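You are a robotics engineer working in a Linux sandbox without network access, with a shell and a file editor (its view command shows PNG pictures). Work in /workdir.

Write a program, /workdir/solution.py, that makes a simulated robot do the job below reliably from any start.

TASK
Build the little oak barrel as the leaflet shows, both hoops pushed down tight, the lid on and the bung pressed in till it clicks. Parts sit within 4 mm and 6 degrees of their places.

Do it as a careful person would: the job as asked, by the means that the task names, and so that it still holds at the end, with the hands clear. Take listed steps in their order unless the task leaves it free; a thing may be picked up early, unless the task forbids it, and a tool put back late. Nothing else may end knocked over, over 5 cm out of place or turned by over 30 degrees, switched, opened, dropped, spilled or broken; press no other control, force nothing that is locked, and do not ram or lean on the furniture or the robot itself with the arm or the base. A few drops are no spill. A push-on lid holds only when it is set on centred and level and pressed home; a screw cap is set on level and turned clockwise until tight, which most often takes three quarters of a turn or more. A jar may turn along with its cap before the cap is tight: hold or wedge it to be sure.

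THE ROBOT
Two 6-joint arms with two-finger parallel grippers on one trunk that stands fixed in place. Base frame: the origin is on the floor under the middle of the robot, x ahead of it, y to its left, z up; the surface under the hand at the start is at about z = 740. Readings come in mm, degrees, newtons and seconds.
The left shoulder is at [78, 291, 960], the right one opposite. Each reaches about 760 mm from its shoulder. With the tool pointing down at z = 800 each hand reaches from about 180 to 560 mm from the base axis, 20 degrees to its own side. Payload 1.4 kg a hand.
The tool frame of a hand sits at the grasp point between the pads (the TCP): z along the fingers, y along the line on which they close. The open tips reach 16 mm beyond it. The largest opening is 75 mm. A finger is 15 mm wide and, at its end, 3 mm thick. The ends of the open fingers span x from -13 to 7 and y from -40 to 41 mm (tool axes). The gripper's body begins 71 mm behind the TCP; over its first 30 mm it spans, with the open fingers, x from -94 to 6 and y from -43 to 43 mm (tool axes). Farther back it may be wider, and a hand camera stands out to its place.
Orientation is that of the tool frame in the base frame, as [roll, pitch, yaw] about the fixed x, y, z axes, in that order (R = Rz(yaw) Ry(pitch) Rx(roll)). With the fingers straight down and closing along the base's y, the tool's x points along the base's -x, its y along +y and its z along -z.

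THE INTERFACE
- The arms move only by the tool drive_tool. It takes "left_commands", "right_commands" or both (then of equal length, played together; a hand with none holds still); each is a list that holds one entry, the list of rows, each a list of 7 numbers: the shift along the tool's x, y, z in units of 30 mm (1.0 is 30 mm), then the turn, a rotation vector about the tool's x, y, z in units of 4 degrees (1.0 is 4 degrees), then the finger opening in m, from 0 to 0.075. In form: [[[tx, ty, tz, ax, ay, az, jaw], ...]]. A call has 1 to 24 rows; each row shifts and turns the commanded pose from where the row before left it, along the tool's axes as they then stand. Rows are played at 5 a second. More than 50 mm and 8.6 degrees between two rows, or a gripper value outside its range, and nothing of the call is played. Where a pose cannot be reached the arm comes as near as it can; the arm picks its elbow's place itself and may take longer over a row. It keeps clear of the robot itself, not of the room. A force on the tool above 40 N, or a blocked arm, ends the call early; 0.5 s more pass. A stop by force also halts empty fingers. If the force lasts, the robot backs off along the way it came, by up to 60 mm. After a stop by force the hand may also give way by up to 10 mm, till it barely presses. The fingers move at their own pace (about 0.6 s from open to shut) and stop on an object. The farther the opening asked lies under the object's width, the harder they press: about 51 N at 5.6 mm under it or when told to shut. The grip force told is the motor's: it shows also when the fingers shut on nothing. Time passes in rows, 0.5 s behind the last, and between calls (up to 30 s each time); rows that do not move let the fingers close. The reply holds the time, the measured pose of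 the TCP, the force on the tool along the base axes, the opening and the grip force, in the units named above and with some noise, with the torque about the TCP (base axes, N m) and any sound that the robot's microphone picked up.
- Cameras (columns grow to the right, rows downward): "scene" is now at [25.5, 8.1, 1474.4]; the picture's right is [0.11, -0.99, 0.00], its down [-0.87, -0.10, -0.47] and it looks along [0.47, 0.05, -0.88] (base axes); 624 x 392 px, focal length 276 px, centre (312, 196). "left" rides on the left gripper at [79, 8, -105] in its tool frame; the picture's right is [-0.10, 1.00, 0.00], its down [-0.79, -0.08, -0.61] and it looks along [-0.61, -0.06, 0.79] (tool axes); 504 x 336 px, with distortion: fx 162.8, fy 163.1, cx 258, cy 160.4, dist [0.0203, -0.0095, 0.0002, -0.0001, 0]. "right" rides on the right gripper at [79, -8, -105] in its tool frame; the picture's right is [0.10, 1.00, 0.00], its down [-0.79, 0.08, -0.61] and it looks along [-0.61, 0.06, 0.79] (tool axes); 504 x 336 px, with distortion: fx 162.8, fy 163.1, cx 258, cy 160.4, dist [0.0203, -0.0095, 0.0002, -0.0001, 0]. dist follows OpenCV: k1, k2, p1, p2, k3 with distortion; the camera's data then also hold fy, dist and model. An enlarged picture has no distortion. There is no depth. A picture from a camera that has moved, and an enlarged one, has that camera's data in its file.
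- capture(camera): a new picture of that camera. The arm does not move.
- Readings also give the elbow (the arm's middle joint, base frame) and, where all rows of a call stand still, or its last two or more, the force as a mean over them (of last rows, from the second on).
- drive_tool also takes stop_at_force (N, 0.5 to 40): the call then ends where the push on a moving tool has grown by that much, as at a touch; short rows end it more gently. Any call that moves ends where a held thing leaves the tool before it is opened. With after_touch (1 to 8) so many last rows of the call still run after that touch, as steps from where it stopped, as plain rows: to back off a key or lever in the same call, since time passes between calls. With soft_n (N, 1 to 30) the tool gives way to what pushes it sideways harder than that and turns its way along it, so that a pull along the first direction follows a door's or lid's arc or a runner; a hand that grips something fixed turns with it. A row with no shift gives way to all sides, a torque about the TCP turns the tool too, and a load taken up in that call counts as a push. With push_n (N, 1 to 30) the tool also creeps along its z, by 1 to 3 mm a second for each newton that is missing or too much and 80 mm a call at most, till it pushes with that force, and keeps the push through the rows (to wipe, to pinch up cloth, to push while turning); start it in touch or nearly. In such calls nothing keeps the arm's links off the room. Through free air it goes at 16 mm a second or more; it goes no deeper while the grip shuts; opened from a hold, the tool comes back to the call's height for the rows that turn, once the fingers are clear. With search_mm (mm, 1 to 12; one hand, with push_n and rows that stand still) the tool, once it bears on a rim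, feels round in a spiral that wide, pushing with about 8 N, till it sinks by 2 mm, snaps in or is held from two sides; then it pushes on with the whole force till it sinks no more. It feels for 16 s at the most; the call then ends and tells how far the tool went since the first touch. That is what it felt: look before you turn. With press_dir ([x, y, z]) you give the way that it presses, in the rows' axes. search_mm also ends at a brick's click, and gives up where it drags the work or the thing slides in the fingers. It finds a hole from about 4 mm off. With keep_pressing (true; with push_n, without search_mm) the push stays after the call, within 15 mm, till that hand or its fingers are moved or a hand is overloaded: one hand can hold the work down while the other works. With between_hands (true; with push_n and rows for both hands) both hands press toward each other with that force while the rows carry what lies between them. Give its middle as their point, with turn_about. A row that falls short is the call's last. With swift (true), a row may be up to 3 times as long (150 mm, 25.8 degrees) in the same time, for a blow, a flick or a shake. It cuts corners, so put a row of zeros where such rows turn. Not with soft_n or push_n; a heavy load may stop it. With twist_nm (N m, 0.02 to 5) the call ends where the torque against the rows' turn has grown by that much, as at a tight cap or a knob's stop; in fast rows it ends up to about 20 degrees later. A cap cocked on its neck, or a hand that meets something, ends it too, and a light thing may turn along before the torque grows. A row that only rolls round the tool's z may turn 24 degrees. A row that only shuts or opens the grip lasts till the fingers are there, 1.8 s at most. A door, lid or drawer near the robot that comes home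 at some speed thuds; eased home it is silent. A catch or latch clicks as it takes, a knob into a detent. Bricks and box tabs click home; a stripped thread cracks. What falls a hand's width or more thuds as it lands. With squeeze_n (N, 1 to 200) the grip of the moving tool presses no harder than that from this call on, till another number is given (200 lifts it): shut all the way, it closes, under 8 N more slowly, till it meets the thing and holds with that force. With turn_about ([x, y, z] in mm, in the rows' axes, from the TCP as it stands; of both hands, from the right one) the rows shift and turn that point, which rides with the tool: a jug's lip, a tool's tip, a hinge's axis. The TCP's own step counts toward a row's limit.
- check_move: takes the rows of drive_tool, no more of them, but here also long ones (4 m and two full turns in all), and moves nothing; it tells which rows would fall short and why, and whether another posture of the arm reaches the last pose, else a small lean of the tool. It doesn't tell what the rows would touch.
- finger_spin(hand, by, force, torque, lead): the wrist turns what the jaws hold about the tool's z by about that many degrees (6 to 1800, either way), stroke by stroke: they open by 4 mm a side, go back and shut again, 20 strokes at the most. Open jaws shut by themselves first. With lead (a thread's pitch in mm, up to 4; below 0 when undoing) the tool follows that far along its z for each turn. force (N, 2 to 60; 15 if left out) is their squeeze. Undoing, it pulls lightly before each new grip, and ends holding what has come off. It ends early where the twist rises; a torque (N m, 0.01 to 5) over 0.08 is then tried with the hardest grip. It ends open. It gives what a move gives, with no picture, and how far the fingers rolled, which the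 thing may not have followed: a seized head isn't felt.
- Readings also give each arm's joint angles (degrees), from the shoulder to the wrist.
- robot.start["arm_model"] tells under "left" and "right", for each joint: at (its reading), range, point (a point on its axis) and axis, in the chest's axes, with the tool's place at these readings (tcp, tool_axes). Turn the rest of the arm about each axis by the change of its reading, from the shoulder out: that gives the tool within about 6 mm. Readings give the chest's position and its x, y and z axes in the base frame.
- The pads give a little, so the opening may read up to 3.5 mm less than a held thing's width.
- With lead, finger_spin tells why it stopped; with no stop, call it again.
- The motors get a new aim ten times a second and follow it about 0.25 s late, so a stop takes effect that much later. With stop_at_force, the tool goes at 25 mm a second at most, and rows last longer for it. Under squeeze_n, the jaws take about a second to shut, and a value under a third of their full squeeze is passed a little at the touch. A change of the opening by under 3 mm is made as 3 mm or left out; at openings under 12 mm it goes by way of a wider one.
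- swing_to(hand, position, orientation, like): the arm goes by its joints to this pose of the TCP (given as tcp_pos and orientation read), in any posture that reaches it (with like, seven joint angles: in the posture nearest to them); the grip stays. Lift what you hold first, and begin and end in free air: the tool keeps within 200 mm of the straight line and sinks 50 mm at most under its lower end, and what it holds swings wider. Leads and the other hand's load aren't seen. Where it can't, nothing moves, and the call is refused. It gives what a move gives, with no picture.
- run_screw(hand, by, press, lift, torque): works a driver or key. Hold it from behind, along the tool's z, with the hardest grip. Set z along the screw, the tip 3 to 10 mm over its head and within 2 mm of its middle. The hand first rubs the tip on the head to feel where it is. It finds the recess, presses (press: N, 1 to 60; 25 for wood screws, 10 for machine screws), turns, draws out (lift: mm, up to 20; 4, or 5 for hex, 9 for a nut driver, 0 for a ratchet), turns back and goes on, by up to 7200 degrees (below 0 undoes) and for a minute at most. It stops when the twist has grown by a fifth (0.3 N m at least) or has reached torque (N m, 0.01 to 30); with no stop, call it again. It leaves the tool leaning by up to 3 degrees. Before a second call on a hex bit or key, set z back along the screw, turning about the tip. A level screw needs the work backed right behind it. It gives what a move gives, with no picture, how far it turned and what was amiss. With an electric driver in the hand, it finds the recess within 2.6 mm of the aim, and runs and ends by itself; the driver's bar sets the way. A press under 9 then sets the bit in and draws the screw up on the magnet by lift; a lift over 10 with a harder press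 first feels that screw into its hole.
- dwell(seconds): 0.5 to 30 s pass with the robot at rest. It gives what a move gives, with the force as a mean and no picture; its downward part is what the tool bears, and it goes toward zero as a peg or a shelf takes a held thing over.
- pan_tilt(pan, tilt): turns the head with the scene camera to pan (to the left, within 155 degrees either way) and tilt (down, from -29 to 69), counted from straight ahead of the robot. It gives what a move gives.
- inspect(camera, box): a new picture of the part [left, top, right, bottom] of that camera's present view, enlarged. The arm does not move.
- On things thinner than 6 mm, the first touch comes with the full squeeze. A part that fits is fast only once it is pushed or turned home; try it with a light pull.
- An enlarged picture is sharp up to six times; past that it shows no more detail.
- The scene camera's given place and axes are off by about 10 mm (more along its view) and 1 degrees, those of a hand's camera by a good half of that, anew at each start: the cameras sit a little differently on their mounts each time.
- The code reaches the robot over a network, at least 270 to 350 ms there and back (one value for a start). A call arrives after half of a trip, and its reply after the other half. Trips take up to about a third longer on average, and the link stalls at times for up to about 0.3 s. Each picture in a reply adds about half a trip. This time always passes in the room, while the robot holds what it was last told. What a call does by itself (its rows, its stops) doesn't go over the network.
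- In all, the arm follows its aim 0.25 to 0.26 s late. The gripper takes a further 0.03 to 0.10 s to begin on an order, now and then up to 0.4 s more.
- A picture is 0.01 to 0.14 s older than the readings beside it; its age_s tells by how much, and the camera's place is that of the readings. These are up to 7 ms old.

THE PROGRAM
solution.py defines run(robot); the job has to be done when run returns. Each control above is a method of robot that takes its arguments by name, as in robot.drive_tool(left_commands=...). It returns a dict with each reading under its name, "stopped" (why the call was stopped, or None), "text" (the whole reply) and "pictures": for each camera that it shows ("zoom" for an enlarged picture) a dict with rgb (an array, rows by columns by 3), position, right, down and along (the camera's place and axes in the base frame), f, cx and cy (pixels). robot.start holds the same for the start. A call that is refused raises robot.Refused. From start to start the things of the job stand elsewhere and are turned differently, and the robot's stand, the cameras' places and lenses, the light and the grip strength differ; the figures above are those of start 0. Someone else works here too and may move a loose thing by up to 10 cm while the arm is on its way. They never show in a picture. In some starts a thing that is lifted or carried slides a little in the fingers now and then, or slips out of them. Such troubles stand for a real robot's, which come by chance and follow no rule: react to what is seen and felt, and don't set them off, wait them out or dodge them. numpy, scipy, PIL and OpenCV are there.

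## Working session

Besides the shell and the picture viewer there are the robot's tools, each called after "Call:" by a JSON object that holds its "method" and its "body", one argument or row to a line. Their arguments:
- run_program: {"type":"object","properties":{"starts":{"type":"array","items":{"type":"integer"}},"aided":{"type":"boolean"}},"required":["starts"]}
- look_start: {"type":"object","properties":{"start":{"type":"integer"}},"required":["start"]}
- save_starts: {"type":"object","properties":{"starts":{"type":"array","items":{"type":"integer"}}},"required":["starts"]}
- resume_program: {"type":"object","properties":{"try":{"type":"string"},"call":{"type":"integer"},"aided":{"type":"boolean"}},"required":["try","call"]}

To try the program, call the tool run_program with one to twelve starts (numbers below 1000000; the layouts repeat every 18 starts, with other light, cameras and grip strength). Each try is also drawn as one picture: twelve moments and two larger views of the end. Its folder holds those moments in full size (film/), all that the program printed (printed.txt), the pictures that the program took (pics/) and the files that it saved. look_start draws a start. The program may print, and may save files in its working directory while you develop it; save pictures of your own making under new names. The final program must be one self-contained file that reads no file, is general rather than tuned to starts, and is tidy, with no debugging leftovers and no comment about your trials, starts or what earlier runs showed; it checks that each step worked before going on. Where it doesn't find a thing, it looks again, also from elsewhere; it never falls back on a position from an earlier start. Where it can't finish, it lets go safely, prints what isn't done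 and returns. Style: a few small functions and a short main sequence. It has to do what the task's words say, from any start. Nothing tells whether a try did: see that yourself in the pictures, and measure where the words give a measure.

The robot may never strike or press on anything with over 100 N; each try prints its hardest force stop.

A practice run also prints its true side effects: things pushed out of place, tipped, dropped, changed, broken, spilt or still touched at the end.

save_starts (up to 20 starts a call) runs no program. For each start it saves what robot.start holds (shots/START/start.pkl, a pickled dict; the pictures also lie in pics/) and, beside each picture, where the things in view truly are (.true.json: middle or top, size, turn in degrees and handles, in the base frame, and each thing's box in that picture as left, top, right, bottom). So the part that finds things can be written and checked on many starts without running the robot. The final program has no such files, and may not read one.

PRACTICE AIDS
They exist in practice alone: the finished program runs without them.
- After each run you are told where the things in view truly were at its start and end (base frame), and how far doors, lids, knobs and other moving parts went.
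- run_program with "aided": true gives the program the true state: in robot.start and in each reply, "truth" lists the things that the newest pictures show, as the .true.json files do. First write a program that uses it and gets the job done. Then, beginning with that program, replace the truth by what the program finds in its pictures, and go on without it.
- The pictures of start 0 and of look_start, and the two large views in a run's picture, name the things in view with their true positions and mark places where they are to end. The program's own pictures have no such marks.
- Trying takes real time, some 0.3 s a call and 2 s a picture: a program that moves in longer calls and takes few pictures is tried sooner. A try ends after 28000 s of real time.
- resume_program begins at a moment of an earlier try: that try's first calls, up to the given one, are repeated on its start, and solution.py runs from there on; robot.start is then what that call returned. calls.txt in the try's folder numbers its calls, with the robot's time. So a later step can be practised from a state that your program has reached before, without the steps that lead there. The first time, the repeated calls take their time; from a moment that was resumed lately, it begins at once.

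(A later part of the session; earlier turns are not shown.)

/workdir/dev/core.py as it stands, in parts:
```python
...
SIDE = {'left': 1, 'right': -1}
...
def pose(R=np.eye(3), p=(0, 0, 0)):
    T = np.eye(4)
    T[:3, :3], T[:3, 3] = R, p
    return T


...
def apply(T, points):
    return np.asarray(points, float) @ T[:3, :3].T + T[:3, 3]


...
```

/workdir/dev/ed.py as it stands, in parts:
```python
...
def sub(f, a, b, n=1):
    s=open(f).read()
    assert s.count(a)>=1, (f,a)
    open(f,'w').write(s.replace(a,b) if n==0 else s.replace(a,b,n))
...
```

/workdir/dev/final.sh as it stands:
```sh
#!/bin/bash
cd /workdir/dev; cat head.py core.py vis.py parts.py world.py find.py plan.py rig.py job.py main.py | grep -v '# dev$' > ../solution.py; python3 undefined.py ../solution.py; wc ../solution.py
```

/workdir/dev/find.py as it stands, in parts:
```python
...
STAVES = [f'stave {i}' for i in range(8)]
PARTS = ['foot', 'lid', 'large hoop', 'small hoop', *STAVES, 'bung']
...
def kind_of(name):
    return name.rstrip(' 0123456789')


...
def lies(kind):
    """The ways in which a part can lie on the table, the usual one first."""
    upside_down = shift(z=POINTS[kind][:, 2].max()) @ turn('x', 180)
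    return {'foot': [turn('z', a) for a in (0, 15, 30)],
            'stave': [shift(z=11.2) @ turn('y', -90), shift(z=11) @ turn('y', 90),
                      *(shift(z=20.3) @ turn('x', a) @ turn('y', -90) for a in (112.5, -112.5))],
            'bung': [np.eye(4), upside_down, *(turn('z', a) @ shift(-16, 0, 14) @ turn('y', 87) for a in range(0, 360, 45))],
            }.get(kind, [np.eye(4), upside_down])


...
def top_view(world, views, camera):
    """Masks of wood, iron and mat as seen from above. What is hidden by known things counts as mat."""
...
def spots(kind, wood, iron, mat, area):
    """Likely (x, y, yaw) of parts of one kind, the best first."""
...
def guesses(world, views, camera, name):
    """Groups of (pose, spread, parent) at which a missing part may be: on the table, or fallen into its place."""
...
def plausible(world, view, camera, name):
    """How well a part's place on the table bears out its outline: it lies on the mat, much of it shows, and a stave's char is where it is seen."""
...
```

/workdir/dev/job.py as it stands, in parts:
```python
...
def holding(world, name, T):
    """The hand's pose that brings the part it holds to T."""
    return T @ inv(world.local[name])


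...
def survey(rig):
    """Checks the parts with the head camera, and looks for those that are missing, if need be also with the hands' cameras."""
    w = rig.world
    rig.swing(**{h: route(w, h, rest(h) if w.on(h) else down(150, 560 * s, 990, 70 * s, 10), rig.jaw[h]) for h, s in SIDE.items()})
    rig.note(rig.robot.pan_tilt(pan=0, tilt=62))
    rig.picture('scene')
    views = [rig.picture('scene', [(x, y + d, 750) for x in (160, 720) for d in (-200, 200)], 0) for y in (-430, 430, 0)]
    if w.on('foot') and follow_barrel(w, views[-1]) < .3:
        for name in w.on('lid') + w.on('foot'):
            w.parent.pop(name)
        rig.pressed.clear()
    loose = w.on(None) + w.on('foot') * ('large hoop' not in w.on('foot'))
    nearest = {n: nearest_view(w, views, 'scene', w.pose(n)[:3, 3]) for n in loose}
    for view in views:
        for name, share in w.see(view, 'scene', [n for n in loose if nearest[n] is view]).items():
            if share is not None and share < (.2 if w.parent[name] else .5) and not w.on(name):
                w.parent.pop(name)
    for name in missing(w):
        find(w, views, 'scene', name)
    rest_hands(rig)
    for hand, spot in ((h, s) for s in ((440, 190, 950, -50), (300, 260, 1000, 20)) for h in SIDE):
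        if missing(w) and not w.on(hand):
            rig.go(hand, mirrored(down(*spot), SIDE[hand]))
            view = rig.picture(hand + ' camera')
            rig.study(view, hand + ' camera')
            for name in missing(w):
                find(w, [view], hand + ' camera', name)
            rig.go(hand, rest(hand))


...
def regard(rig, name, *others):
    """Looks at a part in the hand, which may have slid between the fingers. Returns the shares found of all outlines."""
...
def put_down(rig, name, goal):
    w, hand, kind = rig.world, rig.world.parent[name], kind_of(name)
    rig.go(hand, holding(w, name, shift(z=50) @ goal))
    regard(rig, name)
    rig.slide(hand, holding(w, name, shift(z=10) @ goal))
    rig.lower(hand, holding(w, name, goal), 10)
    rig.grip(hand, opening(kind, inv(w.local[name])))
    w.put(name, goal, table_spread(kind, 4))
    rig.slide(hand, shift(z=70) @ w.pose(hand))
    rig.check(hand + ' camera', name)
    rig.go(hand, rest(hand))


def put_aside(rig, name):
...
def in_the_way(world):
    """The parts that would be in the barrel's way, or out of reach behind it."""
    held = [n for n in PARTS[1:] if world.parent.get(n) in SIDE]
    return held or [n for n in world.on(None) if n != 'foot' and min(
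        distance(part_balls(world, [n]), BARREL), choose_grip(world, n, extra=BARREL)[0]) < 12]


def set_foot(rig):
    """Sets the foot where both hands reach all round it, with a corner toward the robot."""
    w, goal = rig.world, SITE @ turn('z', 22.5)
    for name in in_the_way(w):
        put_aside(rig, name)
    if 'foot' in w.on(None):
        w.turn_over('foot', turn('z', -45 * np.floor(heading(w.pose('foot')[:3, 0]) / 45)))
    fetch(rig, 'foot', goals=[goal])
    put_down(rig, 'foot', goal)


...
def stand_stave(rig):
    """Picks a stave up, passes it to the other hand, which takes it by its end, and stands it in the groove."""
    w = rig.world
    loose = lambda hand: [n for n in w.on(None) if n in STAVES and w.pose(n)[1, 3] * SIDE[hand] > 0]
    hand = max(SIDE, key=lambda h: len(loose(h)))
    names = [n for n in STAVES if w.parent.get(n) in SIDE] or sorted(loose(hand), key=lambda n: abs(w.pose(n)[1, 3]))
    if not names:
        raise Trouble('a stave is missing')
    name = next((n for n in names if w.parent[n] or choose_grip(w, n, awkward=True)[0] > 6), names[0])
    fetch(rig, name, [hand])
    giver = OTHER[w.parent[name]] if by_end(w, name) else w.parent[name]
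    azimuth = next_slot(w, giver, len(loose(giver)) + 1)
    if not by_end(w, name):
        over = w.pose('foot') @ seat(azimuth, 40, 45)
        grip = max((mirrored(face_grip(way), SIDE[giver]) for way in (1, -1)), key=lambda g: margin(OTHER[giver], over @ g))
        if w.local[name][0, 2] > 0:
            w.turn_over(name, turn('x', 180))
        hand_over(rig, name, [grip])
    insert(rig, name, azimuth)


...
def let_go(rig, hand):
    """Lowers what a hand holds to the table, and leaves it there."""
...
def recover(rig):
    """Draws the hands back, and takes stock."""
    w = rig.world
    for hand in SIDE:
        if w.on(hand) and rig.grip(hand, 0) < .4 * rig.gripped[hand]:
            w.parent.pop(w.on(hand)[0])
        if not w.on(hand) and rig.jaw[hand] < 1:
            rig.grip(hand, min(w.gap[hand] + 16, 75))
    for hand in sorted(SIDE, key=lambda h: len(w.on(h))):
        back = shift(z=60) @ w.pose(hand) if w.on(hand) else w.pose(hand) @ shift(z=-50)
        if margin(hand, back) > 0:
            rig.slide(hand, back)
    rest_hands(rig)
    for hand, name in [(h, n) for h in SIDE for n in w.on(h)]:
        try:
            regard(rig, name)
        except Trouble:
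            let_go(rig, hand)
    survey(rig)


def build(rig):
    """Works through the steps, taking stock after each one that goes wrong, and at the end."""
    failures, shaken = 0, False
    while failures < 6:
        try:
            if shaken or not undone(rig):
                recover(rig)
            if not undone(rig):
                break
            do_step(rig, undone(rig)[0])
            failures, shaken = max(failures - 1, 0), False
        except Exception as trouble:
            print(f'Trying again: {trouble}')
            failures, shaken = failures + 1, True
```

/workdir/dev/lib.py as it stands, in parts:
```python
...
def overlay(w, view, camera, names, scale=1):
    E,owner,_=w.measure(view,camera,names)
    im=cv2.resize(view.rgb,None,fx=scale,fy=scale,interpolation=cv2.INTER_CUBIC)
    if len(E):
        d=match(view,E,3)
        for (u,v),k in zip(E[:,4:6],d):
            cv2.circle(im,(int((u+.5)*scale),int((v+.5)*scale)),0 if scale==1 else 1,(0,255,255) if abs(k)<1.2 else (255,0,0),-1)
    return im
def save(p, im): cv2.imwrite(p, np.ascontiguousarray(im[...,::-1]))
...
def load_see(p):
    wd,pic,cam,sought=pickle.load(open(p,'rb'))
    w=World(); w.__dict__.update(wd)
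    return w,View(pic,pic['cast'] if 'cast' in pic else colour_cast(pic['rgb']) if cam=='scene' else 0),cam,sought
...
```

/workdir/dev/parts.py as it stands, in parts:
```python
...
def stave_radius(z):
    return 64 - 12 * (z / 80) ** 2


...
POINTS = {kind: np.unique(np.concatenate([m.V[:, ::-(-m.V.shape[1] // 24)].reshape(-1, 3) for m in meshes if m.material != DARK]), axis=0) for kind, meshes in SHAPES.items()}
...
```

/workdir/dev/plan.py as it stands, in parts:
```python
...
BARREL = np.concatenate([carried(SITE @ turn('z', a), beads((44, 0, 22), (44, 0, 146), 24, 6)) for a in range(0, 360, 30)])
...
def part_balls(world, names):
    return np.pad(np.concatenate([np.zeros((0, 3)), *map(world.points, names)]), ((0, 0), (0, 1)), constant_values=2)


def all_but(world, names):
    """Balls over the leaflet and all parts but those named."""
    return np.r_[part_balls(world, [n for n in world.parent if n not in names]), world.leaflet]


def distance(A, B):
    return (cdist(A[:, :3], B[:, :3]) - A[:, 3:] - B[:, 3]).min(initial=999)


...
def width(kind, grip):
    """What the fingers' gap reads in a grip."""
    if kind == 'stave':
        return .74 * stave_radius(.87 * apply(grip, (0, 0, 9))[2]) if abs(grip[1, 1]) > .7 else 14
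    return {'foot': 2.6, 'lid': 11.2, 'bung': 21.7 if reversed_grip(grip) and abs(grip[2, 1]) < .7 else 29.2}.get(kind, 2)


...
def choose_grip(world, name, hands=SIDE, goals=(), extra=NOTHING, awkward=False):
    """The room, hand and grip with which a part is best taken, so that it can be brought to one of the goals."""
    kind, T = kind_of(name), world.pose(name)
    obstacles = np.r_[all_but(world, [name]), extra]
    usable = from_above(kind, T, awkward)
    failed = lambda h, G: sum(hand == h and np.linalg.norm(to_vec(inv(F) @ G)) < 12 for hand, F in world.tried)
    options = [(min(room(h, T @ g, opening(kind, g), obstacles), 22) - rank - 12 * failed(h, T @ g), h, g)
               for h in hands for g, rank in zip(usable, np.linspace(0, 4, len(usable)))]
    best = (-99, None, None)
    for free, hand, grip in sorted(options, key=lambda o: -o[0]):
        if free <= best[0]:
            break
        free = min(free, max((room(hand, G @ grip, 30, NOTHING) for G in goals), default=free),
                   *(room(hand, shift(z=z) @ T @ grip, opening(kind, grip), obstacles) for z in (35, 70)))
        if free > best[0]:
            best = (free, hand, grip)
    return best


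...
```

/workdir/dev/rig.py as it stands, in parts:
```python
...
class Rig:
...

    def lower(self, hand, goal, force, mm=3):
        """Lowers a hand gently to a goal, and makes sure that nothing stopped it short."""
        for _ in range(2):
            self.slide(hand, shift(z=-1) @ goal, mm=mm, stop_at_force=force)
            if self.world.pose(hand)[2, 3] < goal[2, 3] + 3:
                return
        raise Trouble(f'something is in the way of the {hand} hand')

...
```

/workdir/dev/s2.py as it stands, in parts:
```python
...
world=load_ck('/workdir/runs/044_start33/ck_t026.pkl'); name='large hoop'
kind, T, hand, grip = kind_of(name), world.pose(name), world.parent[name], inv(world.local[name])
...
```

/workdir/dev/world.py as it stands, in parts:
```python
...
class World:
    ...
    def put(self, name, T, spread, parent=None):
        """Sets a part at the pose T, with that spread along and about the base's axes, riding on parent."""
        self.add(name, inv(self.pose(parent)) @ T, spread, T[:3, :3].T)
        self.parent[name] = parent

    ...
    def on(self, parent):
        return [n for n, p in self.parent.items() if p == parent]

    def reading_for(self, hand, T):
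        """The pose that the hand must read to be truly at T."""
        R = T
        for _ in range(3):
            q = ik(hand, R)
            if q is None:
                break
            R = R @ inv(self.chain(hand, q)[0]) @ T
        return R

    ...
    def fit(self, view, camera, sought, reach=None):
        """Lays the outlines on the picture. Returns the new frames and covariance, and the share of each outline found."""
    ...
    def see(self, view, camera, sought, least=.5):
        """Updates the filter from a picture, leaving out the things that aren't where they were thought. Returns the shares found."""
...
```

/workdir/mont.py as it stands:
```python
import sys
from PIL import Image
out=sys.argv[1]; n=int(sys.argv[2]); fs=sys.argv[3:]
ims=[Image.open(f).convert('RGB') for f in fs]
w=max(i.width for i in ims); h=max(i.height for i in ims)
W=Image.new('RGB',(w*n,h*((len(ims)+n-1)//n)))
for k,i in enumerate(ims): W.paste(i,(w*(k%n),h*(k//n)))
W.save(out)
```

```bash
cd /workdir; sed -n "252,360p" runs/048_start54/log.txt | cut -c1-200; ls runs/048_start54 | grep -E "o3[3-9]|pic3[3-9]" | tr '\n' ' '
```

```text
  [325] right camera: foot 63, s2 88, s3 70, s6 21, s7 85, s0 50, right 100
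< insert stave 7 135 [ 1.3 -0.6 -0.4 -0.1  0.3  0.4]
== staves [326] t=553.6
> take stave 1
< next_grip stave 1 right [9. 0. 1.] z [-1. -0. -0.] tried 1
  [329] right camera: s1 99, right 100
  [331] right camera: s1 100, right 99
    [332] right [ 539.2 -261.8  760.6] short [-0.2 -0.7  0. ] F [-0.7, 0.6, 0.3] gap 66.3
    [333] right [ 539.5 -261.8  760.1] short  F [2.1, 1.3, 2.0] gap 47.6
  [335] right camera: foot 69, s1 90
> hand_over stave 1
   !! [336] heard: thud / stopped in row 5 (right hand): the held thing left the tool
TROUBLE [336] stopped in row 5 (right hand): the held thing left the tool; the commanded pose is now the measured one 
    [337] right [ 441.6 -187.2  929.5] short  F [1.0, -0.1, -0.2] gap 0.0
    [338] right [ 441.6 -187.3  929.4] short  F [-0.3, 0.1, 0.1] gap 16.0
> survey
< follow_barrel 0.90 [329.3   2.3 738.6   0.2  -0.2  23.4]
  [347] scene: bung 90
  [347] scene: large 91, small 88
  [347] scene: foot 76, lid 95, s2 100, s3 96, s4 73, s5 95, s6 98, s7 94, s0 93
< find scene stave 1 0.55 NOT FOUND
  [350] left camera: foot 39, lid 83, large 84, small 90, s2 95, s3 22, s4 99, s5 78, s6 72, s7 84, s0 100, left 97
< find left camera stave 1 0.55 NOT FOUND
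  [353] right camera: foot 48, lid 92, s2 46, s3 77, s4 80, s5 90, s6 86, s7 74, s0 92, right 82
< find right camera stave 1 0.55 NOT FOUND
  [356] left camera: foot 43, lid 86, large 73, small 100, s2 25, s4 57, s5 57, s6 83, s7 93, s0 0, left 98
< find left camera stave 1 0.75 None [ 507.7 -230.7  751.2] x [0. 0. 1.] z [-0.4 -0.9  0. ]
== staves [357] t=609.7
> take stave 1
< next_grip stave 1 right [9. 0. 1.] z [-1. -0. -0.] tried 1
  [360] right camera: s1 11, right 100
< find right camera stave 1 0.55 NOT FOUND
TROUBLE [361] the stave is not where it was 
> survey
< follow_barrel 0.89 [329.2   2.2 738.6   0.1  -0.1  23.3]
  [370] scene: bung 91
  [370] scene: large 90, small 91
  [370] scene: foot 56, lid 95, s2 96, s3 97, s4 79, s5 93, s6 98, s7 96, s0 98
< find scene stave 1 0.55 NOT FOUND
  [373] left camera: foot 48, lid 84, large 86, small 84, s2 95, s3 28, s4 99, s5 86, s6 57, s7 80, s0 100, left 99
< find left camera stave 1 0.55 NOT FOUND
  [376] right camera: foot 59, lid 99, s2 49, s3 79, s4 83, s5 85, s6 75, s7 76, s0 92, right 94
< find right camera stave 1 0.55 NOT FOUND
  [379] left camera: foot 47, lid 88, large 77, small 100, s2 29, s4 61, s5 53, s6 91, s7 95, s0 0, left 99
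< find left camera stave 1 0.73 None [ 507.6 -229.7  751.2] x [0. 0. 1.] z [-0.4 -0.9  0. ]
== staves [380] t=652.8
> take stave 1
< next_grip stave 1 right [9. 0. 1.] z [-1. -0. -0.] tried 2
  [383] right camera: s1 11, right 100
< find right camera stave 1 0.55 NOT FOUND
TROUBLE [384] the stave is not where it was 
> survey
< follow_barrel 0.88 [329.2   2.1 738.7   0.1  -0.1  23.4]
  [393] scene: bung 92
  [393] scene: large 91, small 89
  [393] scene: foot 53, lid 95, s2 93, s3 97, s4 84, s5 95, s6 96, s7 96, s0 95
< find scene stave 1 0.55 NOT FOUND
  [396] left camera: foot 53, lid 89, large 88, small 93, s2 95, s3 22, s4 99, s5 86, s6 60, s7 80, s0 100, left 97
< find left camera stave 1 0.55 NOT FOUND
  [399] right camera: foot 54, lid 95, s2 51, s3 77, s4 77, s5 78, s6 86, s7 81, s0 89, right 90
< find right camera stave 1 0.55 NOT FOUND
  [402] left camera: foot 45, lid 87, large 73, small 93, s2 20, s4 62, s5 53, s6 86, s7 95, s0 0, left 99
< find left camera stave 1 0.75 None [ 509.3 -227.5  751.2] x [0. 0. 1.] z [-0.4 -0.9  0. ]
== staves [403] t=695.6
> take stave 1
< next_grip stave 1 right [ 9.  0. 29.] z [-1. -0. -0.] tried 3
  [406] right camera: s1 11, right 99
< find right camera stave 1 0.55 NOT FOUND
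TROUBLE [407] the stave is not where it was 
> survey
< follow_barrel 0.90 [329.3   2.1 738.6   0.1  -0.1  23.3]
  [416] scene: bung 89
  [416] scene: large 89, small 92
  [416] scene: foot 66, lid 95, s2 93, s3 94, s4 89, s5 95, s6 96, s7 91, s0 95
< find scene stave 1 0.55 NOT FOUND
  [419] left camera: foot 45, lid 89, large 87, small 89, s2 95, s3 19, s4 98, s5 86, s6 55, s7 79, s0 100, left 97
< find left camera stave 1 0.55 NOT FOUND
  [422] right camera: foot 58, lid 96, s2 48, s3 82, s4 96, s5 83, s6 83, s7 95, s0 95, right 96
< find right camera stave 1 0.55 NOT FOUND
  [425] left camera: foot 41, lid 85, large 78, small 100, s2 17, s4 59, s5 65, s6 89, s7 93, s0 0, left 100
< find left camera stave 1 0.76 None [ 507.5 -231.7  751.2] x [0. 0. 1.] z [-0.4 -0.9  0. ]
== staves [426] t=739.0
> take stave 1
< next_grip stave 1 right [ 9.  0. 51.] z [-1. -0. -0.] tried 4
  [429] right camera: s1 11, right 98
< find right camera stave 1 0.58 None [ 504.1 -214.7  760.3] x [ 0.9 -0.3 -0.4] z [-0.3 -0.9  0. ]
TROUBLE [430] the stave is not where it was 
> survey
< follow_barrel 0.88 [329.3   2.2 738.6   0.1  -0.1  23.3]
  [439] scene: bung 88
  [439] scene: large 90, small 89
  [439] scene: foot 55, lid 96, s1 15, s2 93, s3 94, s4 89, s5 95, s6 91, s7 94, s0 95
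< find scene stave 1 0.55 NOT FOUND
  [442] left camera: foot 41, lid 87, large 85, small 91, s2 96, s3 27, s4 98, s5 76, s6 61, s7 85, s0 100, left 97
< find left camera stave 1 0.55 NOT FOUND
  [445] right camera: foot 61, lid 98, s2 53, s3 75, s4 88, s5 68, s6 83, s7 84, s0 92, right 91
< find right camera stave 1 0.55 None [ 496.4 -208.9  760.3] x [ 0.8 -0.4 -0.4] z [-0.4 -0.9  0. ]
== staves [446] t=775.9
> take stave 1
< next_grip stave 1 right [ 4.7 13.1  5.4] z [-0.  -0.9 -0.5] tried 5
  [449] right camera: foot 75/5, lid 73/4, s0 95/4, s1 16/4, right 74
< find right camera stave 1 0.55 NOT FOUND
TROUBLE [450] the stave is not where it was 
> let_go left
> let_go right
o331.jpg o335.jpg o347.jpg o350.jpg o353.jpg o356.jpg o360.jpg o370.jpg o373.jpg o376.jpg o379.jpg o383.jpg o393.jpg o396.jpg o399.jpg pic344.pkl pic345.pkl pic346.pkl pic347.pkl pic350.pkl pic353.pkl pic356.pkl pic361.pkl pic367.pkl pic368.pkl pic369.pkl pic370.pkl pic373.pkl pic376.pkl pic379.pkl pic384.pkl pic390.pkl pic391.pkl pic392.pkl pic393.pkl pic396.pkl pic399.pkl 
```

```bash
cd /workdir/dev; cat > v1.py <<'E'
from lib import *
r='/workdir/runs/048_start54/'
ims=[]
for p in ['pic347','pic361','pic353','pic356']:
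    w,v,c,s=load_see(r+p+'.pkl'); print(p,v.rgb.shape,c)
    save(f'/tmp/{p}.png', v.rgb)
E
python3 v1.py; cd /workdir; python3 mont.py /tmp/m.png 2 /tmp/pic347.png /tmp/pic361.png runs/048_start54/o360.jpg runs/048_start54/o449.jpg; tail -30 runs/048_start54/printed.txt | cut -c1-400
```

```text
pic347 (392, 624, 3) scene
pic361 (332, 504, 3) right camera
pic353 (332, 504, 3) right camera
pic356 (332, 504, 3) left camera
Trying again: the stave is not where it was
Trying again: stopped in row 5 (right hand): the held thing left the tool; the commanded pose is now the measured one
Trying again: the stave is not where it was
Trying again: the stave is not where it was
Trying again: the stave is not where it was
Trying again: the stave is not where it was
Trying again: the stave is not where it was
Not done: staves, large hoop, small hoop, lid, bung
```

View /tmp/m.png

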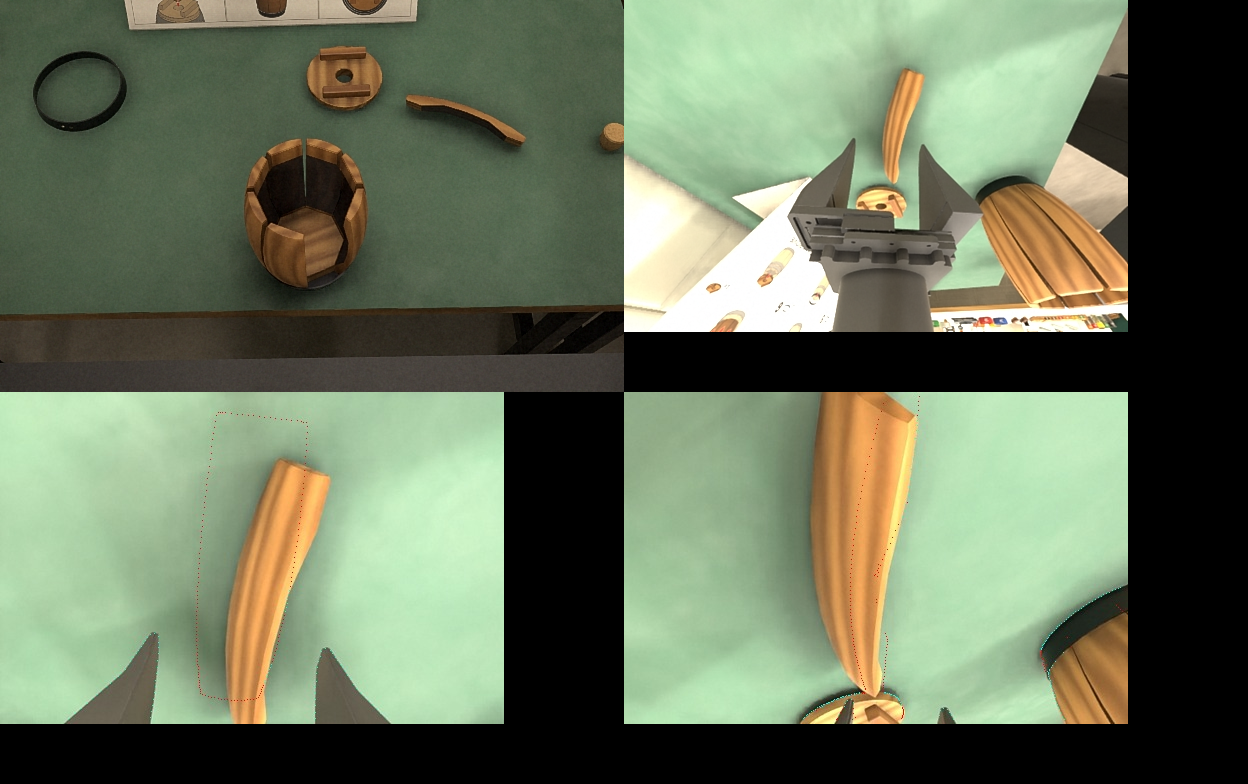

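```bash
cd /workdir/dev; cat > v2.py <<'E'
from lib import *
r='/workdir/runs/048_start54/'
out=[]
for p in ['pic347','pic361','pic353','pic356']:
    w,v,c,s=load_see(r+p+'.pkl')
    w.parent.pop('stave 1',None)
    if c=='scene':
        w.see(v,c,w.on(None))
    else:
        w.see(v,c,[*w.parent,'left','right'])
    tv=top_view(w,[v],c)
    print(p,c,spots('stave',*tv,w.mat))
    for group in list(guesses(w,[v],c,'stave 1'))[:1]:
        for T,spread,parent in group:
            w.put('stave 1',T,spread,parent)
            im0=overlay(w,v,c,['stave 1'])
            local,P,share=w.fit(v,c,['stave 1'],10)
            w.local['stave 1']=local['stave 1']
            print('   ',T[:3,3],'->',w.pose('stave 1')[:3,3],w.pose('stave 1')[:3,0],w.pose('stave 1')[:3,2],share,plausible(w,v,c,'stave 1') if not parent else '')
    out.append((np.dstack(tv)*255).astype(np.uint8))
save('/tmp/tv.png',np.vstack([np.hstack(out[:2]),np.hstack(out[2:])]))
E
python3 v2.py; grep -o '"name": "stave[^}]*' /workdir/runs/048_start54/*.json 2>/dev/null | head -3; ls /workdir/runs/048_start54 | grep -v "^o[0-9]\|^see\|^pic[0-9]\|^ck_"
```

```text
pic347 scene [(np.float64(502.0), np.float64(-210.0), 66), (np.float64(244.0), np.float64(8.0), -90), (np.float64(246.0), np.float64(-28.0), -90)]
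    [ 502.  -210.   751.2] -> [ 500.44 -205.25  751.2 ] [ 0. -0.  1.] [-0.43 -0.9  -0.  ] {'stave 1': np.float64(0.4176470588235294)} 0.5340622226174762
    [ 502. -210.  751.] -> [ 502.72 -209.49  751.01] [ 0. -0. -1.] [ 0.29  0.96 -0.  ] {'stave 1': np.float64(0.21929824561403508)} 0.7405259812616138
    [ 502.  -210.   760.3] -> [ 491.66 -205.29  760.28] [ 0.83 -0.41 -0.38] [-0.44 -0.9   0.  ] {'stave 1': np.float64(0.6120689655172413)} 0.8616295794772718
    [ 502.  -210.   760.3] -> [ 493.95 -206.65  760.3 ] [-0.84  0.39 -0.38] [-0.42 -0.91  0.  ] {'stave 1': np.float64(0.29878048780487804)} 0.5381449618829485
pic361 right camera [(np.float64(506.0), np.float64(-212.0), 66), (np.float64(248.0), np.float64(-156.0), -84), (np.float64(490.0), np.float64(-246.0), 60)]
    [ 506.  -212.   751.2] -> [ 499.84 -204.99  751.2 ] [0. 0. 1.] [-0.34 -0.94  0.  ] {'stave 1': np.float64(0.3313253012048193)} 0.7834948770004039
    [ 506. -212.  751.] -> [ 505.99 -212.11  751.01] [ 0.  0. -1.] [0.43 0.9  0.  ] {'stave 1': np.float64(0.3333333333333333)} 0.6207729987862709
    [ 506.  -212.   760.3] -> [ 507.4  -211.66  760.3 ] [ 0.87 -0.32 -0.38] [-0.35 -0.94  0.  ] {'stave 1': np.float64(0.6018518518518519)} 0.7363557984578272
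    [ 506.  -212.   760.3] -> [ 509.07 -219.57  760.3 ] [-0.9   0.22 -0.38] [-0.24 -0.97 -0.  ] {'stave 1': np.float64(0.33043478260869563)} 0.6040502963854751
pic353 right camera [(np.float64(502.0), np.float64(-206.0), 60), (np.float64(236.0), np.float64(408.0), -90), (np.float64(238.0), np.float64(444.0), -90)]
    [ 502.  -206.   751.2] -> [ 494.5  -205.64  751.2 ] [0. 0. 1.] [-0.44 -0.9   0.  ] {'stave 1': np.float64(0.42168674698795183)} 0.5970054259511142
    [ 502. -206.  751.] -> [ 501.02 -208.63  751.  ] [ 0.  0. -1.] [0.57 0.82 0.  ] {'stave 1': np.float64(0.375)} 0.7071067811865476
    [ 502.  -206.   760.3] -> [ 496.44 -208.71  760.29] [ 0.84 -0.38 -0.38] [-0.41 -0.91  0.  ] {'stave 1': np.float64(0.6782608695652174)} 0.8038244104472883
    [ 502.  -206.   760.3] -> [ 498.34 -213.78  760.3 ] [-0.86  0.34 -0.38] [-0.37 -0.93  0.  ] {'stave 1': np.float64(0.2517482517482518)} 0.6160860684966187
pic356 left camera [(np.float64(510.0), np.float64(-228.0), 66), (np.float64(522.0), np.float64(-194.0), 78)]
    [ 510.  -228.   751.2] -> [ 507.67 -230.71  751.2 ] [0. 0. 1.] [-0.39 -0.92  0.  ] {'stave 1': np.float64(0.8518518518518519)} 0.8752827355056745
    [ 510. -228.  751.] -> [ 497.92 -218.46  750.99] [ 0. -0. -1.] [ 0.39  0.92 -0.  ] {'stave 1': np.float64(0.5757575757575758)} 0.5273241168515639
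    [ 510.  -228.   760.3] -> [ 491.94 -197.62  760.28] [ 0.85 -0.37 -0.38] [-0.4  -0.92  0.  ] {'stave 1': np.float64(0.6052631578947368)} 0.5811808695714429
    [ 510.  -228.   760.3] -> [ 506.16 -223.68  760.3 ] [-0.87  0.32 -0.38] [-0.35 -0.94  0.  ] {'stave 1': np.float64(0.43478260869565216)} 0.84842653553911
calls.txt
film
film.png
log.txt
pics
printed.txt
solution.py
```

View /tmp/tv.png

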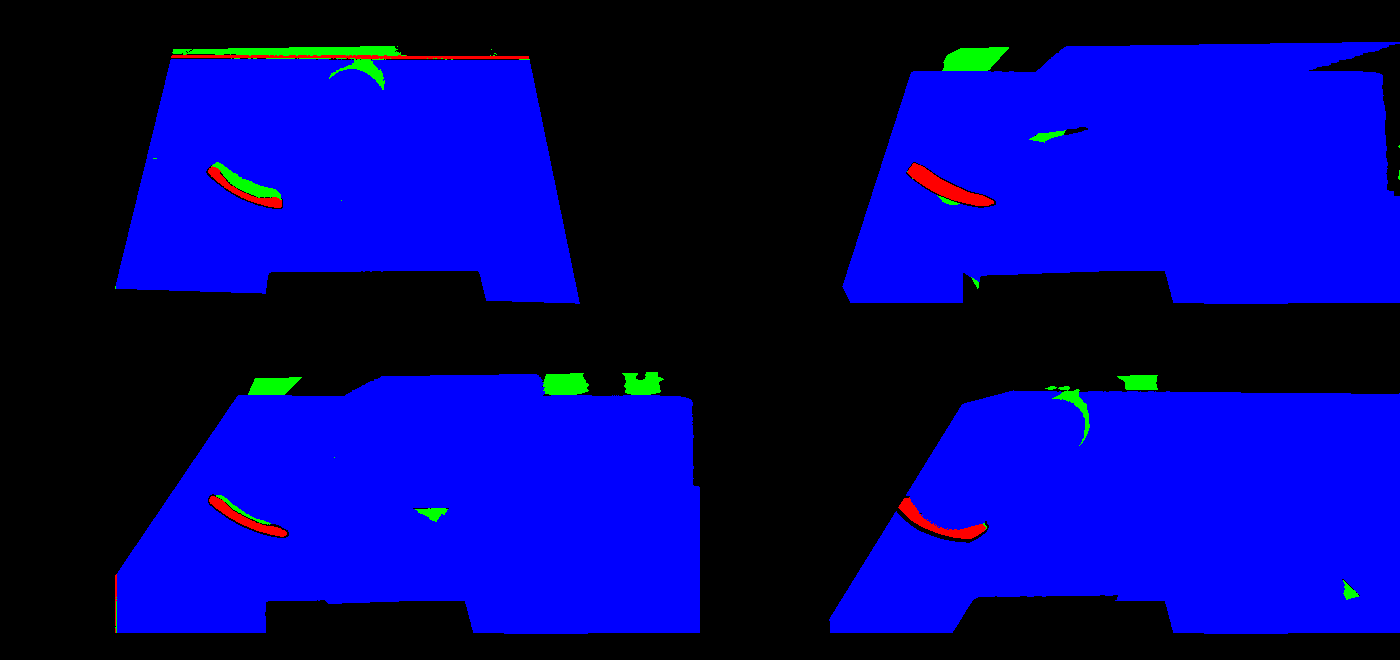

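```bash
cd /workdir/dev; grep -n "112.5" *.py | cut -c1-160; sed -i 's/for a in (112.5, -112.5))/for a in (67.5, -67.5))/' find.py; python3 v2.py; python3 - <<'E'
import os
os.chdir('/workdir/dev')
exec(open('lib.py').read())
for L in lies('stave'):
    P=apply(L,POINTS['stave']); print(P[:,2].min(),P[:,2].max(), (P[:,2]<.5).sum())
E
```

```text
find.py:39:                      *(shift(z=20.3) @ turn('x', a) @ turn('y', -90) for a in (112.5, -112.5))],
h3.py:15:for az,ch in((22.5,1),(22.5,-1),(67.5,1),(67.5,-1),(112.5,-1),(157.5,-1)):
t7.py:8:for az in (-67.5,-22.5,22.5,67.5,112.5,157.5,202.5):
pic347 scene [(np.float64(502.0), np.float64(-210.0), 66), (np.float64(244.0), np.float64(8.0), -90), (np.float64(246.0), np.float64(-28.0), -90)]
    [ 502.  -210.   751.2] -> [ 500.44 -205.25  751.2 ] [ 0. -0.  1.] [-0.43 -0.9  -0.  ] {'stave 1': np.float64(0.4176470588235294)} 0.5340622226174762
    [ 502. -210.  751.] -> [ 502.72 -209.49  751.01] [ 0. -0. -1.] [ 0.29  0.96 -0.  ] {'stave 1': np.float64(0.21929824561403508)} 0.7405259812616138
    [ 502.  -210.   760.3] -> [ 505.27 -211.8   760.28] [ 0.83 -0.41  0.38] [-0.44 -0.9   0.  ] {'stave 1': np.float64(0.9831932773109243)} 0.9352736723041354
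    [ 502.  -210.   760.3] -> [ 497.4  -209.66  760.3 ] [-0.87  0.3   0.38] [-0.32 -0.95  0.  ] {'stave 1': np.float64(0.24705882352941178)} 0.5257650927233122
pic361 right camera [(np.float64(506.0), np.float64(-212.0), 66), (np.float64(248.0), np.float64(-156.0), -84), (np.float64(490.0), np.float64(-246.0), 60)]
    [ 506.  -212.   751.2] -> [ 499.84 -204.99  751.2 ] [0. 0. 1.] [-0.34 -0.94  0.  ] {'stave 1': np.float64(0.3313253012048193)} 0.7834948770004039
    [ 506. -212.  751.] -> [ 505.99 -212.11  751.01] [ 0.  0. -1.] [0.43 0.9  0.  ] {'stave 1': np.float64(0.3333333333333333)} 0.6207729987862709
    [ 506.  -212.   760.3] -> [ 506.32 -212.51  760.29] [ 0.83 -0.4   0.38] [-0.44 -0.9   0.  ] {'stave 1': np.float64(1.0)} 0.9496372282040899
    [ 506.  -212.   760.3] -> [ 507.03 -207.15  760.3 ] [-0.81  0.44  0.38] [-0.48 -0.88  0.  ] {'stave 1': np.float64(0.2057142857142857)} 0.9289047731979327
pic353 right camera [(np.float64(502.0), np.float64(-206.0), 60), (np.float64(236.0), np.float64(408.0), -90), (np.float64(238.0), np.float64(444.0), -90)]
    [ 502.  -206.   751.2] -> [ 494.5  -205.64  751.2 ] [0. 0. 1.] [-0.44 -0.9   0.  ] {'stave 1': np.float64(0.42168674698795183)} 0.5970054259511142
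    [ 502. -206.  751.] -> [ 501.02 -208.63  751.  ] [ 0.  0. -1.] [0.57 0.82 0.  ] {'stave 1': np.float64(0.375)} 0.7071067811865476
    [ 502.  -206.   760.3] -> [ 505.57 -211.36  760.31] [ 0.83 -0.4   0.39] [-0.44 -0.9   0.  ] {'stave 1': np.float64(0.9939759036144579)} 0.9425197919843427
    [ 502.  -206.   760.3] -> [ 501.47 -209.43  760.31] [-0.84  0.38  0.38] [-0.41 -0.91 -0.  ] {'stave 1': np.float64(0.29518072289156627)} 0.6912640191009602
pic356 left camera [(np.float64(510.0), np.float64(-228.0), 66), (np.float64(522.0), np.float64(-194.0), 78)]
    [ 510.  -228.   751.2] -> [ 507.67 -230.71  751.2 ] [0. 0. 1.] [-0.39 -0.92  0.  ] {'stave 1': np.float64(0.8518518518518519)} 0.8752827355056745
    [ 510. -228.  751.] -> [ 497.92 -218.46  750.99] [ 0. -0. -1.] [ 0.39  0.92 -0.  ] {'stave 1': np.float64(0.5757575757575758)} 0.5273241168515639
    [ 510.  -228.   760.3] -> [ 503.44 -211.65  760.29] [ 0.83 -0.41  0.38] [-0.45 -0.89 -0.  ] {'stave 1': np.float64(0.9367088607594937)} 0.6596195092830647
    [ 510.  -228.   760.3] -> [ 495.33 -208.34  760.28] [-0.85  0.36  0.38] [-0.39 -0.92  0.  ] {'stave 1': np.float64(0.5662650602409639)} 0.8732061204811367
0.19999999999999396 22.2 12
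0.0 22.000000000000007 3
0.017778084650238668 45.27261208058928 26
0.017778084650238668 45.27261208058928 26
```

```bash
cd /workdir/dev; cat ed.py; mkdir -p old/v048; cp head.py core.py vis.py parts.py world.py find.py plan.py rig.py job.py main.py old/v048/; python3 - <<'E'
from ed import *
sub('world.py', '''    def reading_for(self, hand, T):''', '''    def held(self):
        return [n for hand in SIDE for n in self.on(hand)]

    def reading_for(self, hand, T):''')
sub('plan.py', '''    obstacles = np.r_[all_but(world, [name]), extra]
    usable''', '''    obstacles = np.r_[all_but(world, [name, *world.held()]), extra]
    usable''')
sub('rig.py', '''    def lower(self, hand, goal, force, mm=3):
        """Lowers a hand gently to a goal, and makes sure that nothing stopped it short."""''', '''    def lower(self, hand, goal, force, mm=3, slack=3):
        """Lowers a hand gently to a goal, and makes sure that nothing stopped it short."""''')
sub('rig.py', '''goal[2, 3] + 3:''', '''goal[2, 3] + slack:''')
sub('job.py', '''    rig.lower(hand, holding(w, name, goal), 10)
''', '''    rig.lower(hand, holding(w, name, goal), 10, slack=7)
''')
sub('job.py', '''    held = [n for n in PARTS[1:] if world.parent.get(n) in SIDE]
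    return held or [n for n in world.on(None) if n != 'foot' and min(
        distance(part_balls(world, [n]), BARREL), choose_grip(world, n, extra=BARREL)[0]) < 12]
''', '''    def hinders(name):
        gap = distance(part_balls(world, [name]), BARREL)
        return gap < 6 if name in world.lifted else min(gap, choose_grip(world, name, extra=BARREL)[0]) < 12
    return [n for n in world.on(None) if n != 'foot' and hinders(n)]
''')
sub('job.py', '''    for name in in_the_way(w):
        put_aside(rig, name)
    if 'foot' in w.on(None):''', '''    if 'foot' in w.on(None):''')
sub('job.py', '''    w = rig.world
    if step == 'foot':
        set_foot(rig)
''', '''    w = rig.world
    blocking = in_the_way(w) if step == 'foot' else []
    if blocking or not all(step.startswith(kind_of(n)) for n in w.held()):
        put_aside(rig, (w.held() + blocking)[0])
    elif step == 'foot':
        set_foot(rig)
''')
sub('job.py', '''    names = [n for n in STAVES if w.parent.get(n) in SIDE] or sorted(''', '''    names = w.held() or sorted(''')
sub('job.py', '''    for hand, name in [(h, n) for h in SIDE for n in w.on(h)]:
        try:
            regard(rig, name)
        except Trouble:
            let_go(rig, hand)
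''', '''    for name in w.held():
        try:
            regard(rig, name)
        except Trouble:
            let_go(rig, w.parent[name])
''')
sub('job.py', '''    failures, shaken = 0, False
    while failures < 6:
        try:
''', '''    failures, shaken = 0, False
    for _ in range(80):
        try:
''')
sub('job.py', '''            failures, shaken = failures + 1, True
''', '''            failures, shaken = failures + 1, True
            if failures == 7:
                break
''')
E
./res.py "048_start43;t064;'foot' not in full(rig)" "048_start43;t099;'foot' not in full(rig)" "048_start54;t336;'staves' not in full(rig)"; grep -n "^6[3-5]\|^9[89]\|^33[56]" ../runs/048_start43/calls.txt | cut -c1-150
```

```text
import re
def sub(f, a, b, n=1):
    s=open(f).read()
    assert s.count(a)>=1, (f,a)
    open(f,'w').write(s.replace(a,b) if n==0 else s.replace(a,b,n))
def cut(f, name, new):
    s=open(f).read()
    i=s.index(f'\ndef {name}(')+1
    m=re.search(r'\n\n\n(?=\S)', s[i:])
    j=i+m.start()+1 if m else len(s)
    if new.strip():
        open(f,'w').write(s[:i]+new.strip('\n')+'\n'+s[j:])
    else:
        open(f,'w').write(s[:i]+s[j+2:])
undefined set()
unused {'calibrate', 'run'}
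built
63:63 101.8 s drive_tool
64:64 103.3 s drive_tool
65:65 104.7 s drive_tool
98:98 154.3 s drive_tool
99:99 155.9 s drive_tool
```

Call:
{"method": "resume_program", "body": {
  "try": "048_start54",
  "call": 336
}}

```text
start 54: the program ran to its end; ended at 767 s after 123 calls; force stops 0; side effects: ab stave1 is still touched; picture: runs/049_start54/film.png
truly, at the start (base frame, mm): barrel foot middle [521.0, 122.0, 752.0], turned 107.0 degrees; oak stave middle [401.0, -5.0, 751.0], turned -153.0 degrees; oak stave middle [416.0, -94.0, 751.0], turned -151.0 degrees; oak stave middle [432.0, -176.0, 751.0], turned -178.0 degrees; oak stave middle [344.0, -257.0, 751.0], turned 152.0 degrees; oak stave middle [378.0, 261.0, 751.0], turned -160.0 degrees; oak stave middle [381.0, 339.0, 751.0], turned -146.0 degrees; oak stave middle [393.0, 419.0, 751.0], turned 120.0 degrees; oak stave middle [417.0, 540.0, 751.0], turned 150.0 degrees; large hoop middle [560.0, 312.0, 748.0], turned 173.0 degrees; small hoop middle [626.0, 507.0, 748.0], turned 6.0 degrees; barrel lid middle [570.0, -55.0, 755.0], turned 2.0 degrees; cork bung middle [462.0, -398.0, 755.0], turned 97.0 degrees; folded teal t-shirt middle [453.0, -631.0, 771.0], turned -89.0 degrees; folded teal t-shirt middle [444.0, -628.0, 750.0], turned -91.0 degrees
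truly, at the end (base frame, mm): barrel foot middle [322.0, 1.0, 752.0], turned 113.0 degrees; oak stave middle [374.0, -20.0, 824.0], turned -22.0 degrees; oak stave middle [498.0, -211.0, 760.0], turned -31.0 degrees; oak stave middle [344.0, -51.0, 824.0], turned -67.0 degrees; oak stave middle [301.0, -51.0, 824.0], turned -112.0 degrees; oak stave middle [373.0, 23.0, 824.0], turned 23.0 degrees; oak stave middle [342.0, 53.0, 824.0], turned 68.0 degrees; oak stave middle [300.0, 52.0, 824.0], turned 113.0 degrees; oak stave middle [270.0, 22.0, 824.0], turned 158.0 degrees; large hoop middle [560.0, 312.0, 748.0], turned 173.0 degrees; small hoop middle [626.0, 507.0, 748.0], turned 6.0 degrees; barrel lid middle [570.0, -55.0, 755.0], turned 2.0 degrees; cork bung middle [462.0, -398.0, 755.0], turned 97.0 degrees; barrel leaflet middle [768.0, 47.0, 873.0], turned -89.0 degrees; folded teal t-shirt middle [444.0, -628.0, 750.0], turned -91.0 degrees; folded teal t-shirt middle [453.0, -631.0, 771.0], turned -89.0 degrees
/workdir/runs/048_start54/ck_t336.pkl
Trying again: no proper grip on the stave
Trying again: no proper grip on the stave
Trying again: no proper grip on the stave
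Trying again: no proper grip on the stave
Trying again: the stave is not where it was
Trying again: no proper grip on the stave
Trying again: no proper grip on the stave
['staves', 'large hoop', 'small hoop', 'lid', 'bung']
```

Call:
{"method": "resume_program", "body": {
  "try": "048_start43",
  "call": 99
}}

```text
start 43: the program ran to its end; ended at 267 s after 66 calls; force stops 0; side effects: none; picture: runs/050_start43/film.png
truly, at the start (base frame, mm): barrel foot middle [460.0, 101.0, 752.0], turned 88.0 degrees; oak stave middle [297.0, -58.0, 751.0], turned -147.0 degrees; oak stave middle [281.0, -140.0, 751.0], turned -155.0 degrees; oak stave middle [282.0, -227.0, 751.0], turned -172.0 degrees; oak stave middle [255.0, -346.0, 751.0], turned 151.0 degrees; oak stave middle [286.0, 171.0, 751.0], turned -144.0 degrees; oak stave middle [302.0, 275.0, 751.0], turned -144.0 degrees; oak stave middle [286.0, 358.0, 751.0], turned 121.0 degrees; oak stave middle [274.0, 498.0, 751.0], turned 138.0 degrees; large hoop middle [503.0, 280.0, 748.0], turned 150.0 degrees; small hoop middle [456.0, 530.0, 748.0], turned -68.0 degrees; barrel lid middle [473.0, -51.0, 755.0], turned 114.0 degrees; cork bung middle [313.0, 66.0, 755.0], turned 28.0 degrees; barrel leaflet middle [709.0, 109.0, 873.0], turned -90.0 degrees
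truly, at the end (base frame, mm): barrel foot middle [329.0, -7.0, 752.0], turned 157.0 degrees; oak stave middle [457.0, -207.0, 751.0], turned -110.0 degrees; oak stave middle [336.0, -147.0, 751.0], turned 171.0 degrees; oak stave middle [282.0, -227.0, 751.0], turned -172.0 degrees; oak stave middle [255.0, -346.0, 751.0], turned 151.0 degrees; oak stave middle [286.0, 171.0, 751.0], turned -144.0 degrees; oak stave middle [302.0, 275.0, 751.0], turned -144.0 degrees; oak stave middle [286.0, 358.0, 751.0], turned 121.0 degrees; oak stave middle [274.0, 498.0, 751.0], turned 138.0 degrees; large hoop middle [503.0, 280.0, 748.0], turned 150.0 degrees; small hoop middle [456.0, 530.0, 748.0], turned -68.0 degrees; barrel lid middle [473.0, -51.0, 755.0], turned 114.0 degrees; cork bung middle [418.0, 348.0, 755.0], turned 118.0 degrees; folded teal t-shirt middle [353.0, -681.0, 771.0], turned -89.0 degrees; folded teal t-shirt middle [344.0, -678.0, 750.0], turned -91.0 degrees
/workdir/runs/048_start43/ck_t099.pkl
['staves', 'large hoop', 'small hoop', 'lid', 'bung']
```

```bash
cd /workdir; grep -v "scene:" runs/049_start54/log.txt | head -50 | cut -c1-200; ls runs/049_start54 | grep "^o3[4-7]" | tr '\n' ' '
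```

```text
    [337] right [ 441.6 -187.4  929.4] short  F [0.9, -0.9, 0.4] gap 0.0
    [338] right [ 441.6 -187.5  929.3] short  F [0.4, -0.4, -0.3] gap 16.0
> survey
< follow_barrel 0.87 [329.1   2.1 738.6   0.1  -0.1  23.5]
< find scene stave 1 0.92 None [ 505.2 -211.9  760.3] x [ 0.8 -0.4  0.4] z [-0.4 -0.9  0. ]
== staves [348] t=590.1
> take stave 1
< next_grip stave 1 right [ 4.7 12.   1. ] z [ 0. -1.  0.] tried 1
  [351] right camera: lid 100, s1 93, right 91
  [353] right camera: lid 100, s1 89, right 92
    [354] right [ 503.9 -214.9  774.7] short [-1.  -2.2  1.5] F [-1.0, -0.8, 0.8] gap 38.1
    [355] right [ 504.2 -215.1  774.8] short  F [0.3, 0.5, 1.9] gap 10.5
TROUBLE [355] no proper grip on the stave 
    [356] right [ 504.3 -215.1  774.8] short  F [-0.1, 0.1, 0.3] gap 26.5
> survey
< follow_barrel 0.90 [329.4   2.2 738.6   0.1  -0.2  23.5]
== staves [366] t=618.8
> take stave 1
< next_grip stave 1 right [ 4.7 12.6 -1.4] z [ 0.  -1.   0.3] tried 2
  [369] right camera: s1 96, right 92
  [371] right camera: s1 90, right 91
    [372] right [ 505.8 -209.8  773.1] short [ 0.2  0.6 -0.6] F [1.0, 1.0, -0.2] gap 38.4
    [373] right [ 506.  -210.5  773.2] short  F [0.0, 0.2, 0.5] gap 10.9
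TROUBLE [373] no proper grip on the stave 
    [374] right [ 506.2 -209.7  772.8] short  F [-1.3, -2.0, 0.2] gap 26.9
> survey
< follow_barrel 0.90 [329.6   2.2 738.6   0.1  -0.2  23.4]
< find scene stave 1 0.91 None [ 504.6 -211.7  760.3] x [ 0.8 -0.5  0.4] z [-0.5 -0.9  0. ]
== staves [384] t=648.8
> take stave 1
< next_grip stave 1 right [ 4.7 12.   1. ] z [ 0. -1.  0.] tried 3
  [387] right camera: lid 100, s1 92, right 92
  [389] right camera: lid 100, s1 88, right 84
    [390] right [ 503.2 -213.1  772.4] short [-1.  -0.6 -0.9] F [-0.6, -0.1, 0.8] gap 37.7
    [391] right [ 503.7 -213.5  772.5] short  F [-1.2, -0.9, 1.2] gap 10.5
TROUBLE [391] no proper grip on the stave 
    [392] right [ 503.3 -212.9  771.4] short  F [1.1, -0.1, -0.7] gap 26.5
> survey
< follow_barrel 0.89 [329.5   2.2 738.6   0.1  -0.2  23.3]
== staves [402] t=677.4
> take stave 1
< next_grip stave 1 right [ 4.7 12.6 -1.4] z [ 0.  -1.   0.3] tried 4
  [405] right camera: s1 95, right 92
  [407] right camera: s1 93, right 91
    [408] right [ 506.2 -211.1  774.2] short [ 1.3 -0.9  0.5] F [-0.2, 1.1, 0.1] gap 38.4
    [409] right [ 506.  -211.5  774.5] short  F [-2.1, -1.8, 1.3] gap 10.5
TROUBLE [409] no proper grip on the stave 
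    [410] right [ 506.  -211.4  774.4] short  F [-0.2, -0.7, -0.1] gap 26.5
> survey
< follow_barrel 0.91 [329.5   2.2 738.6   0.1  -0.2  23.3]
o347.jpg o351.jpg o353.jpg o365.jpg o369.jpg o371.jpg 
```

```bash
cd /workdir/dev; python3 - <<'E'
from ed import *
sub('plan.py', '''        return .74 * stave_radius(.87 * apply(grip, (0, 0, 9))[2]) if abs(grip[1, 1]) > .7 else 14
''', '''        z = abs(apply(grip, (0, 0, 9))[2])
        return .74 * stave_radius(.87 * z) if abs(grip[1, 1]) > .7 else 14 if z > 30 else 11
''')
E
./res.py "048_start54;t336;'staves' not in full(rig)"
```

```text
undefined set()
unused {'calibrate', 'run'}
built
```

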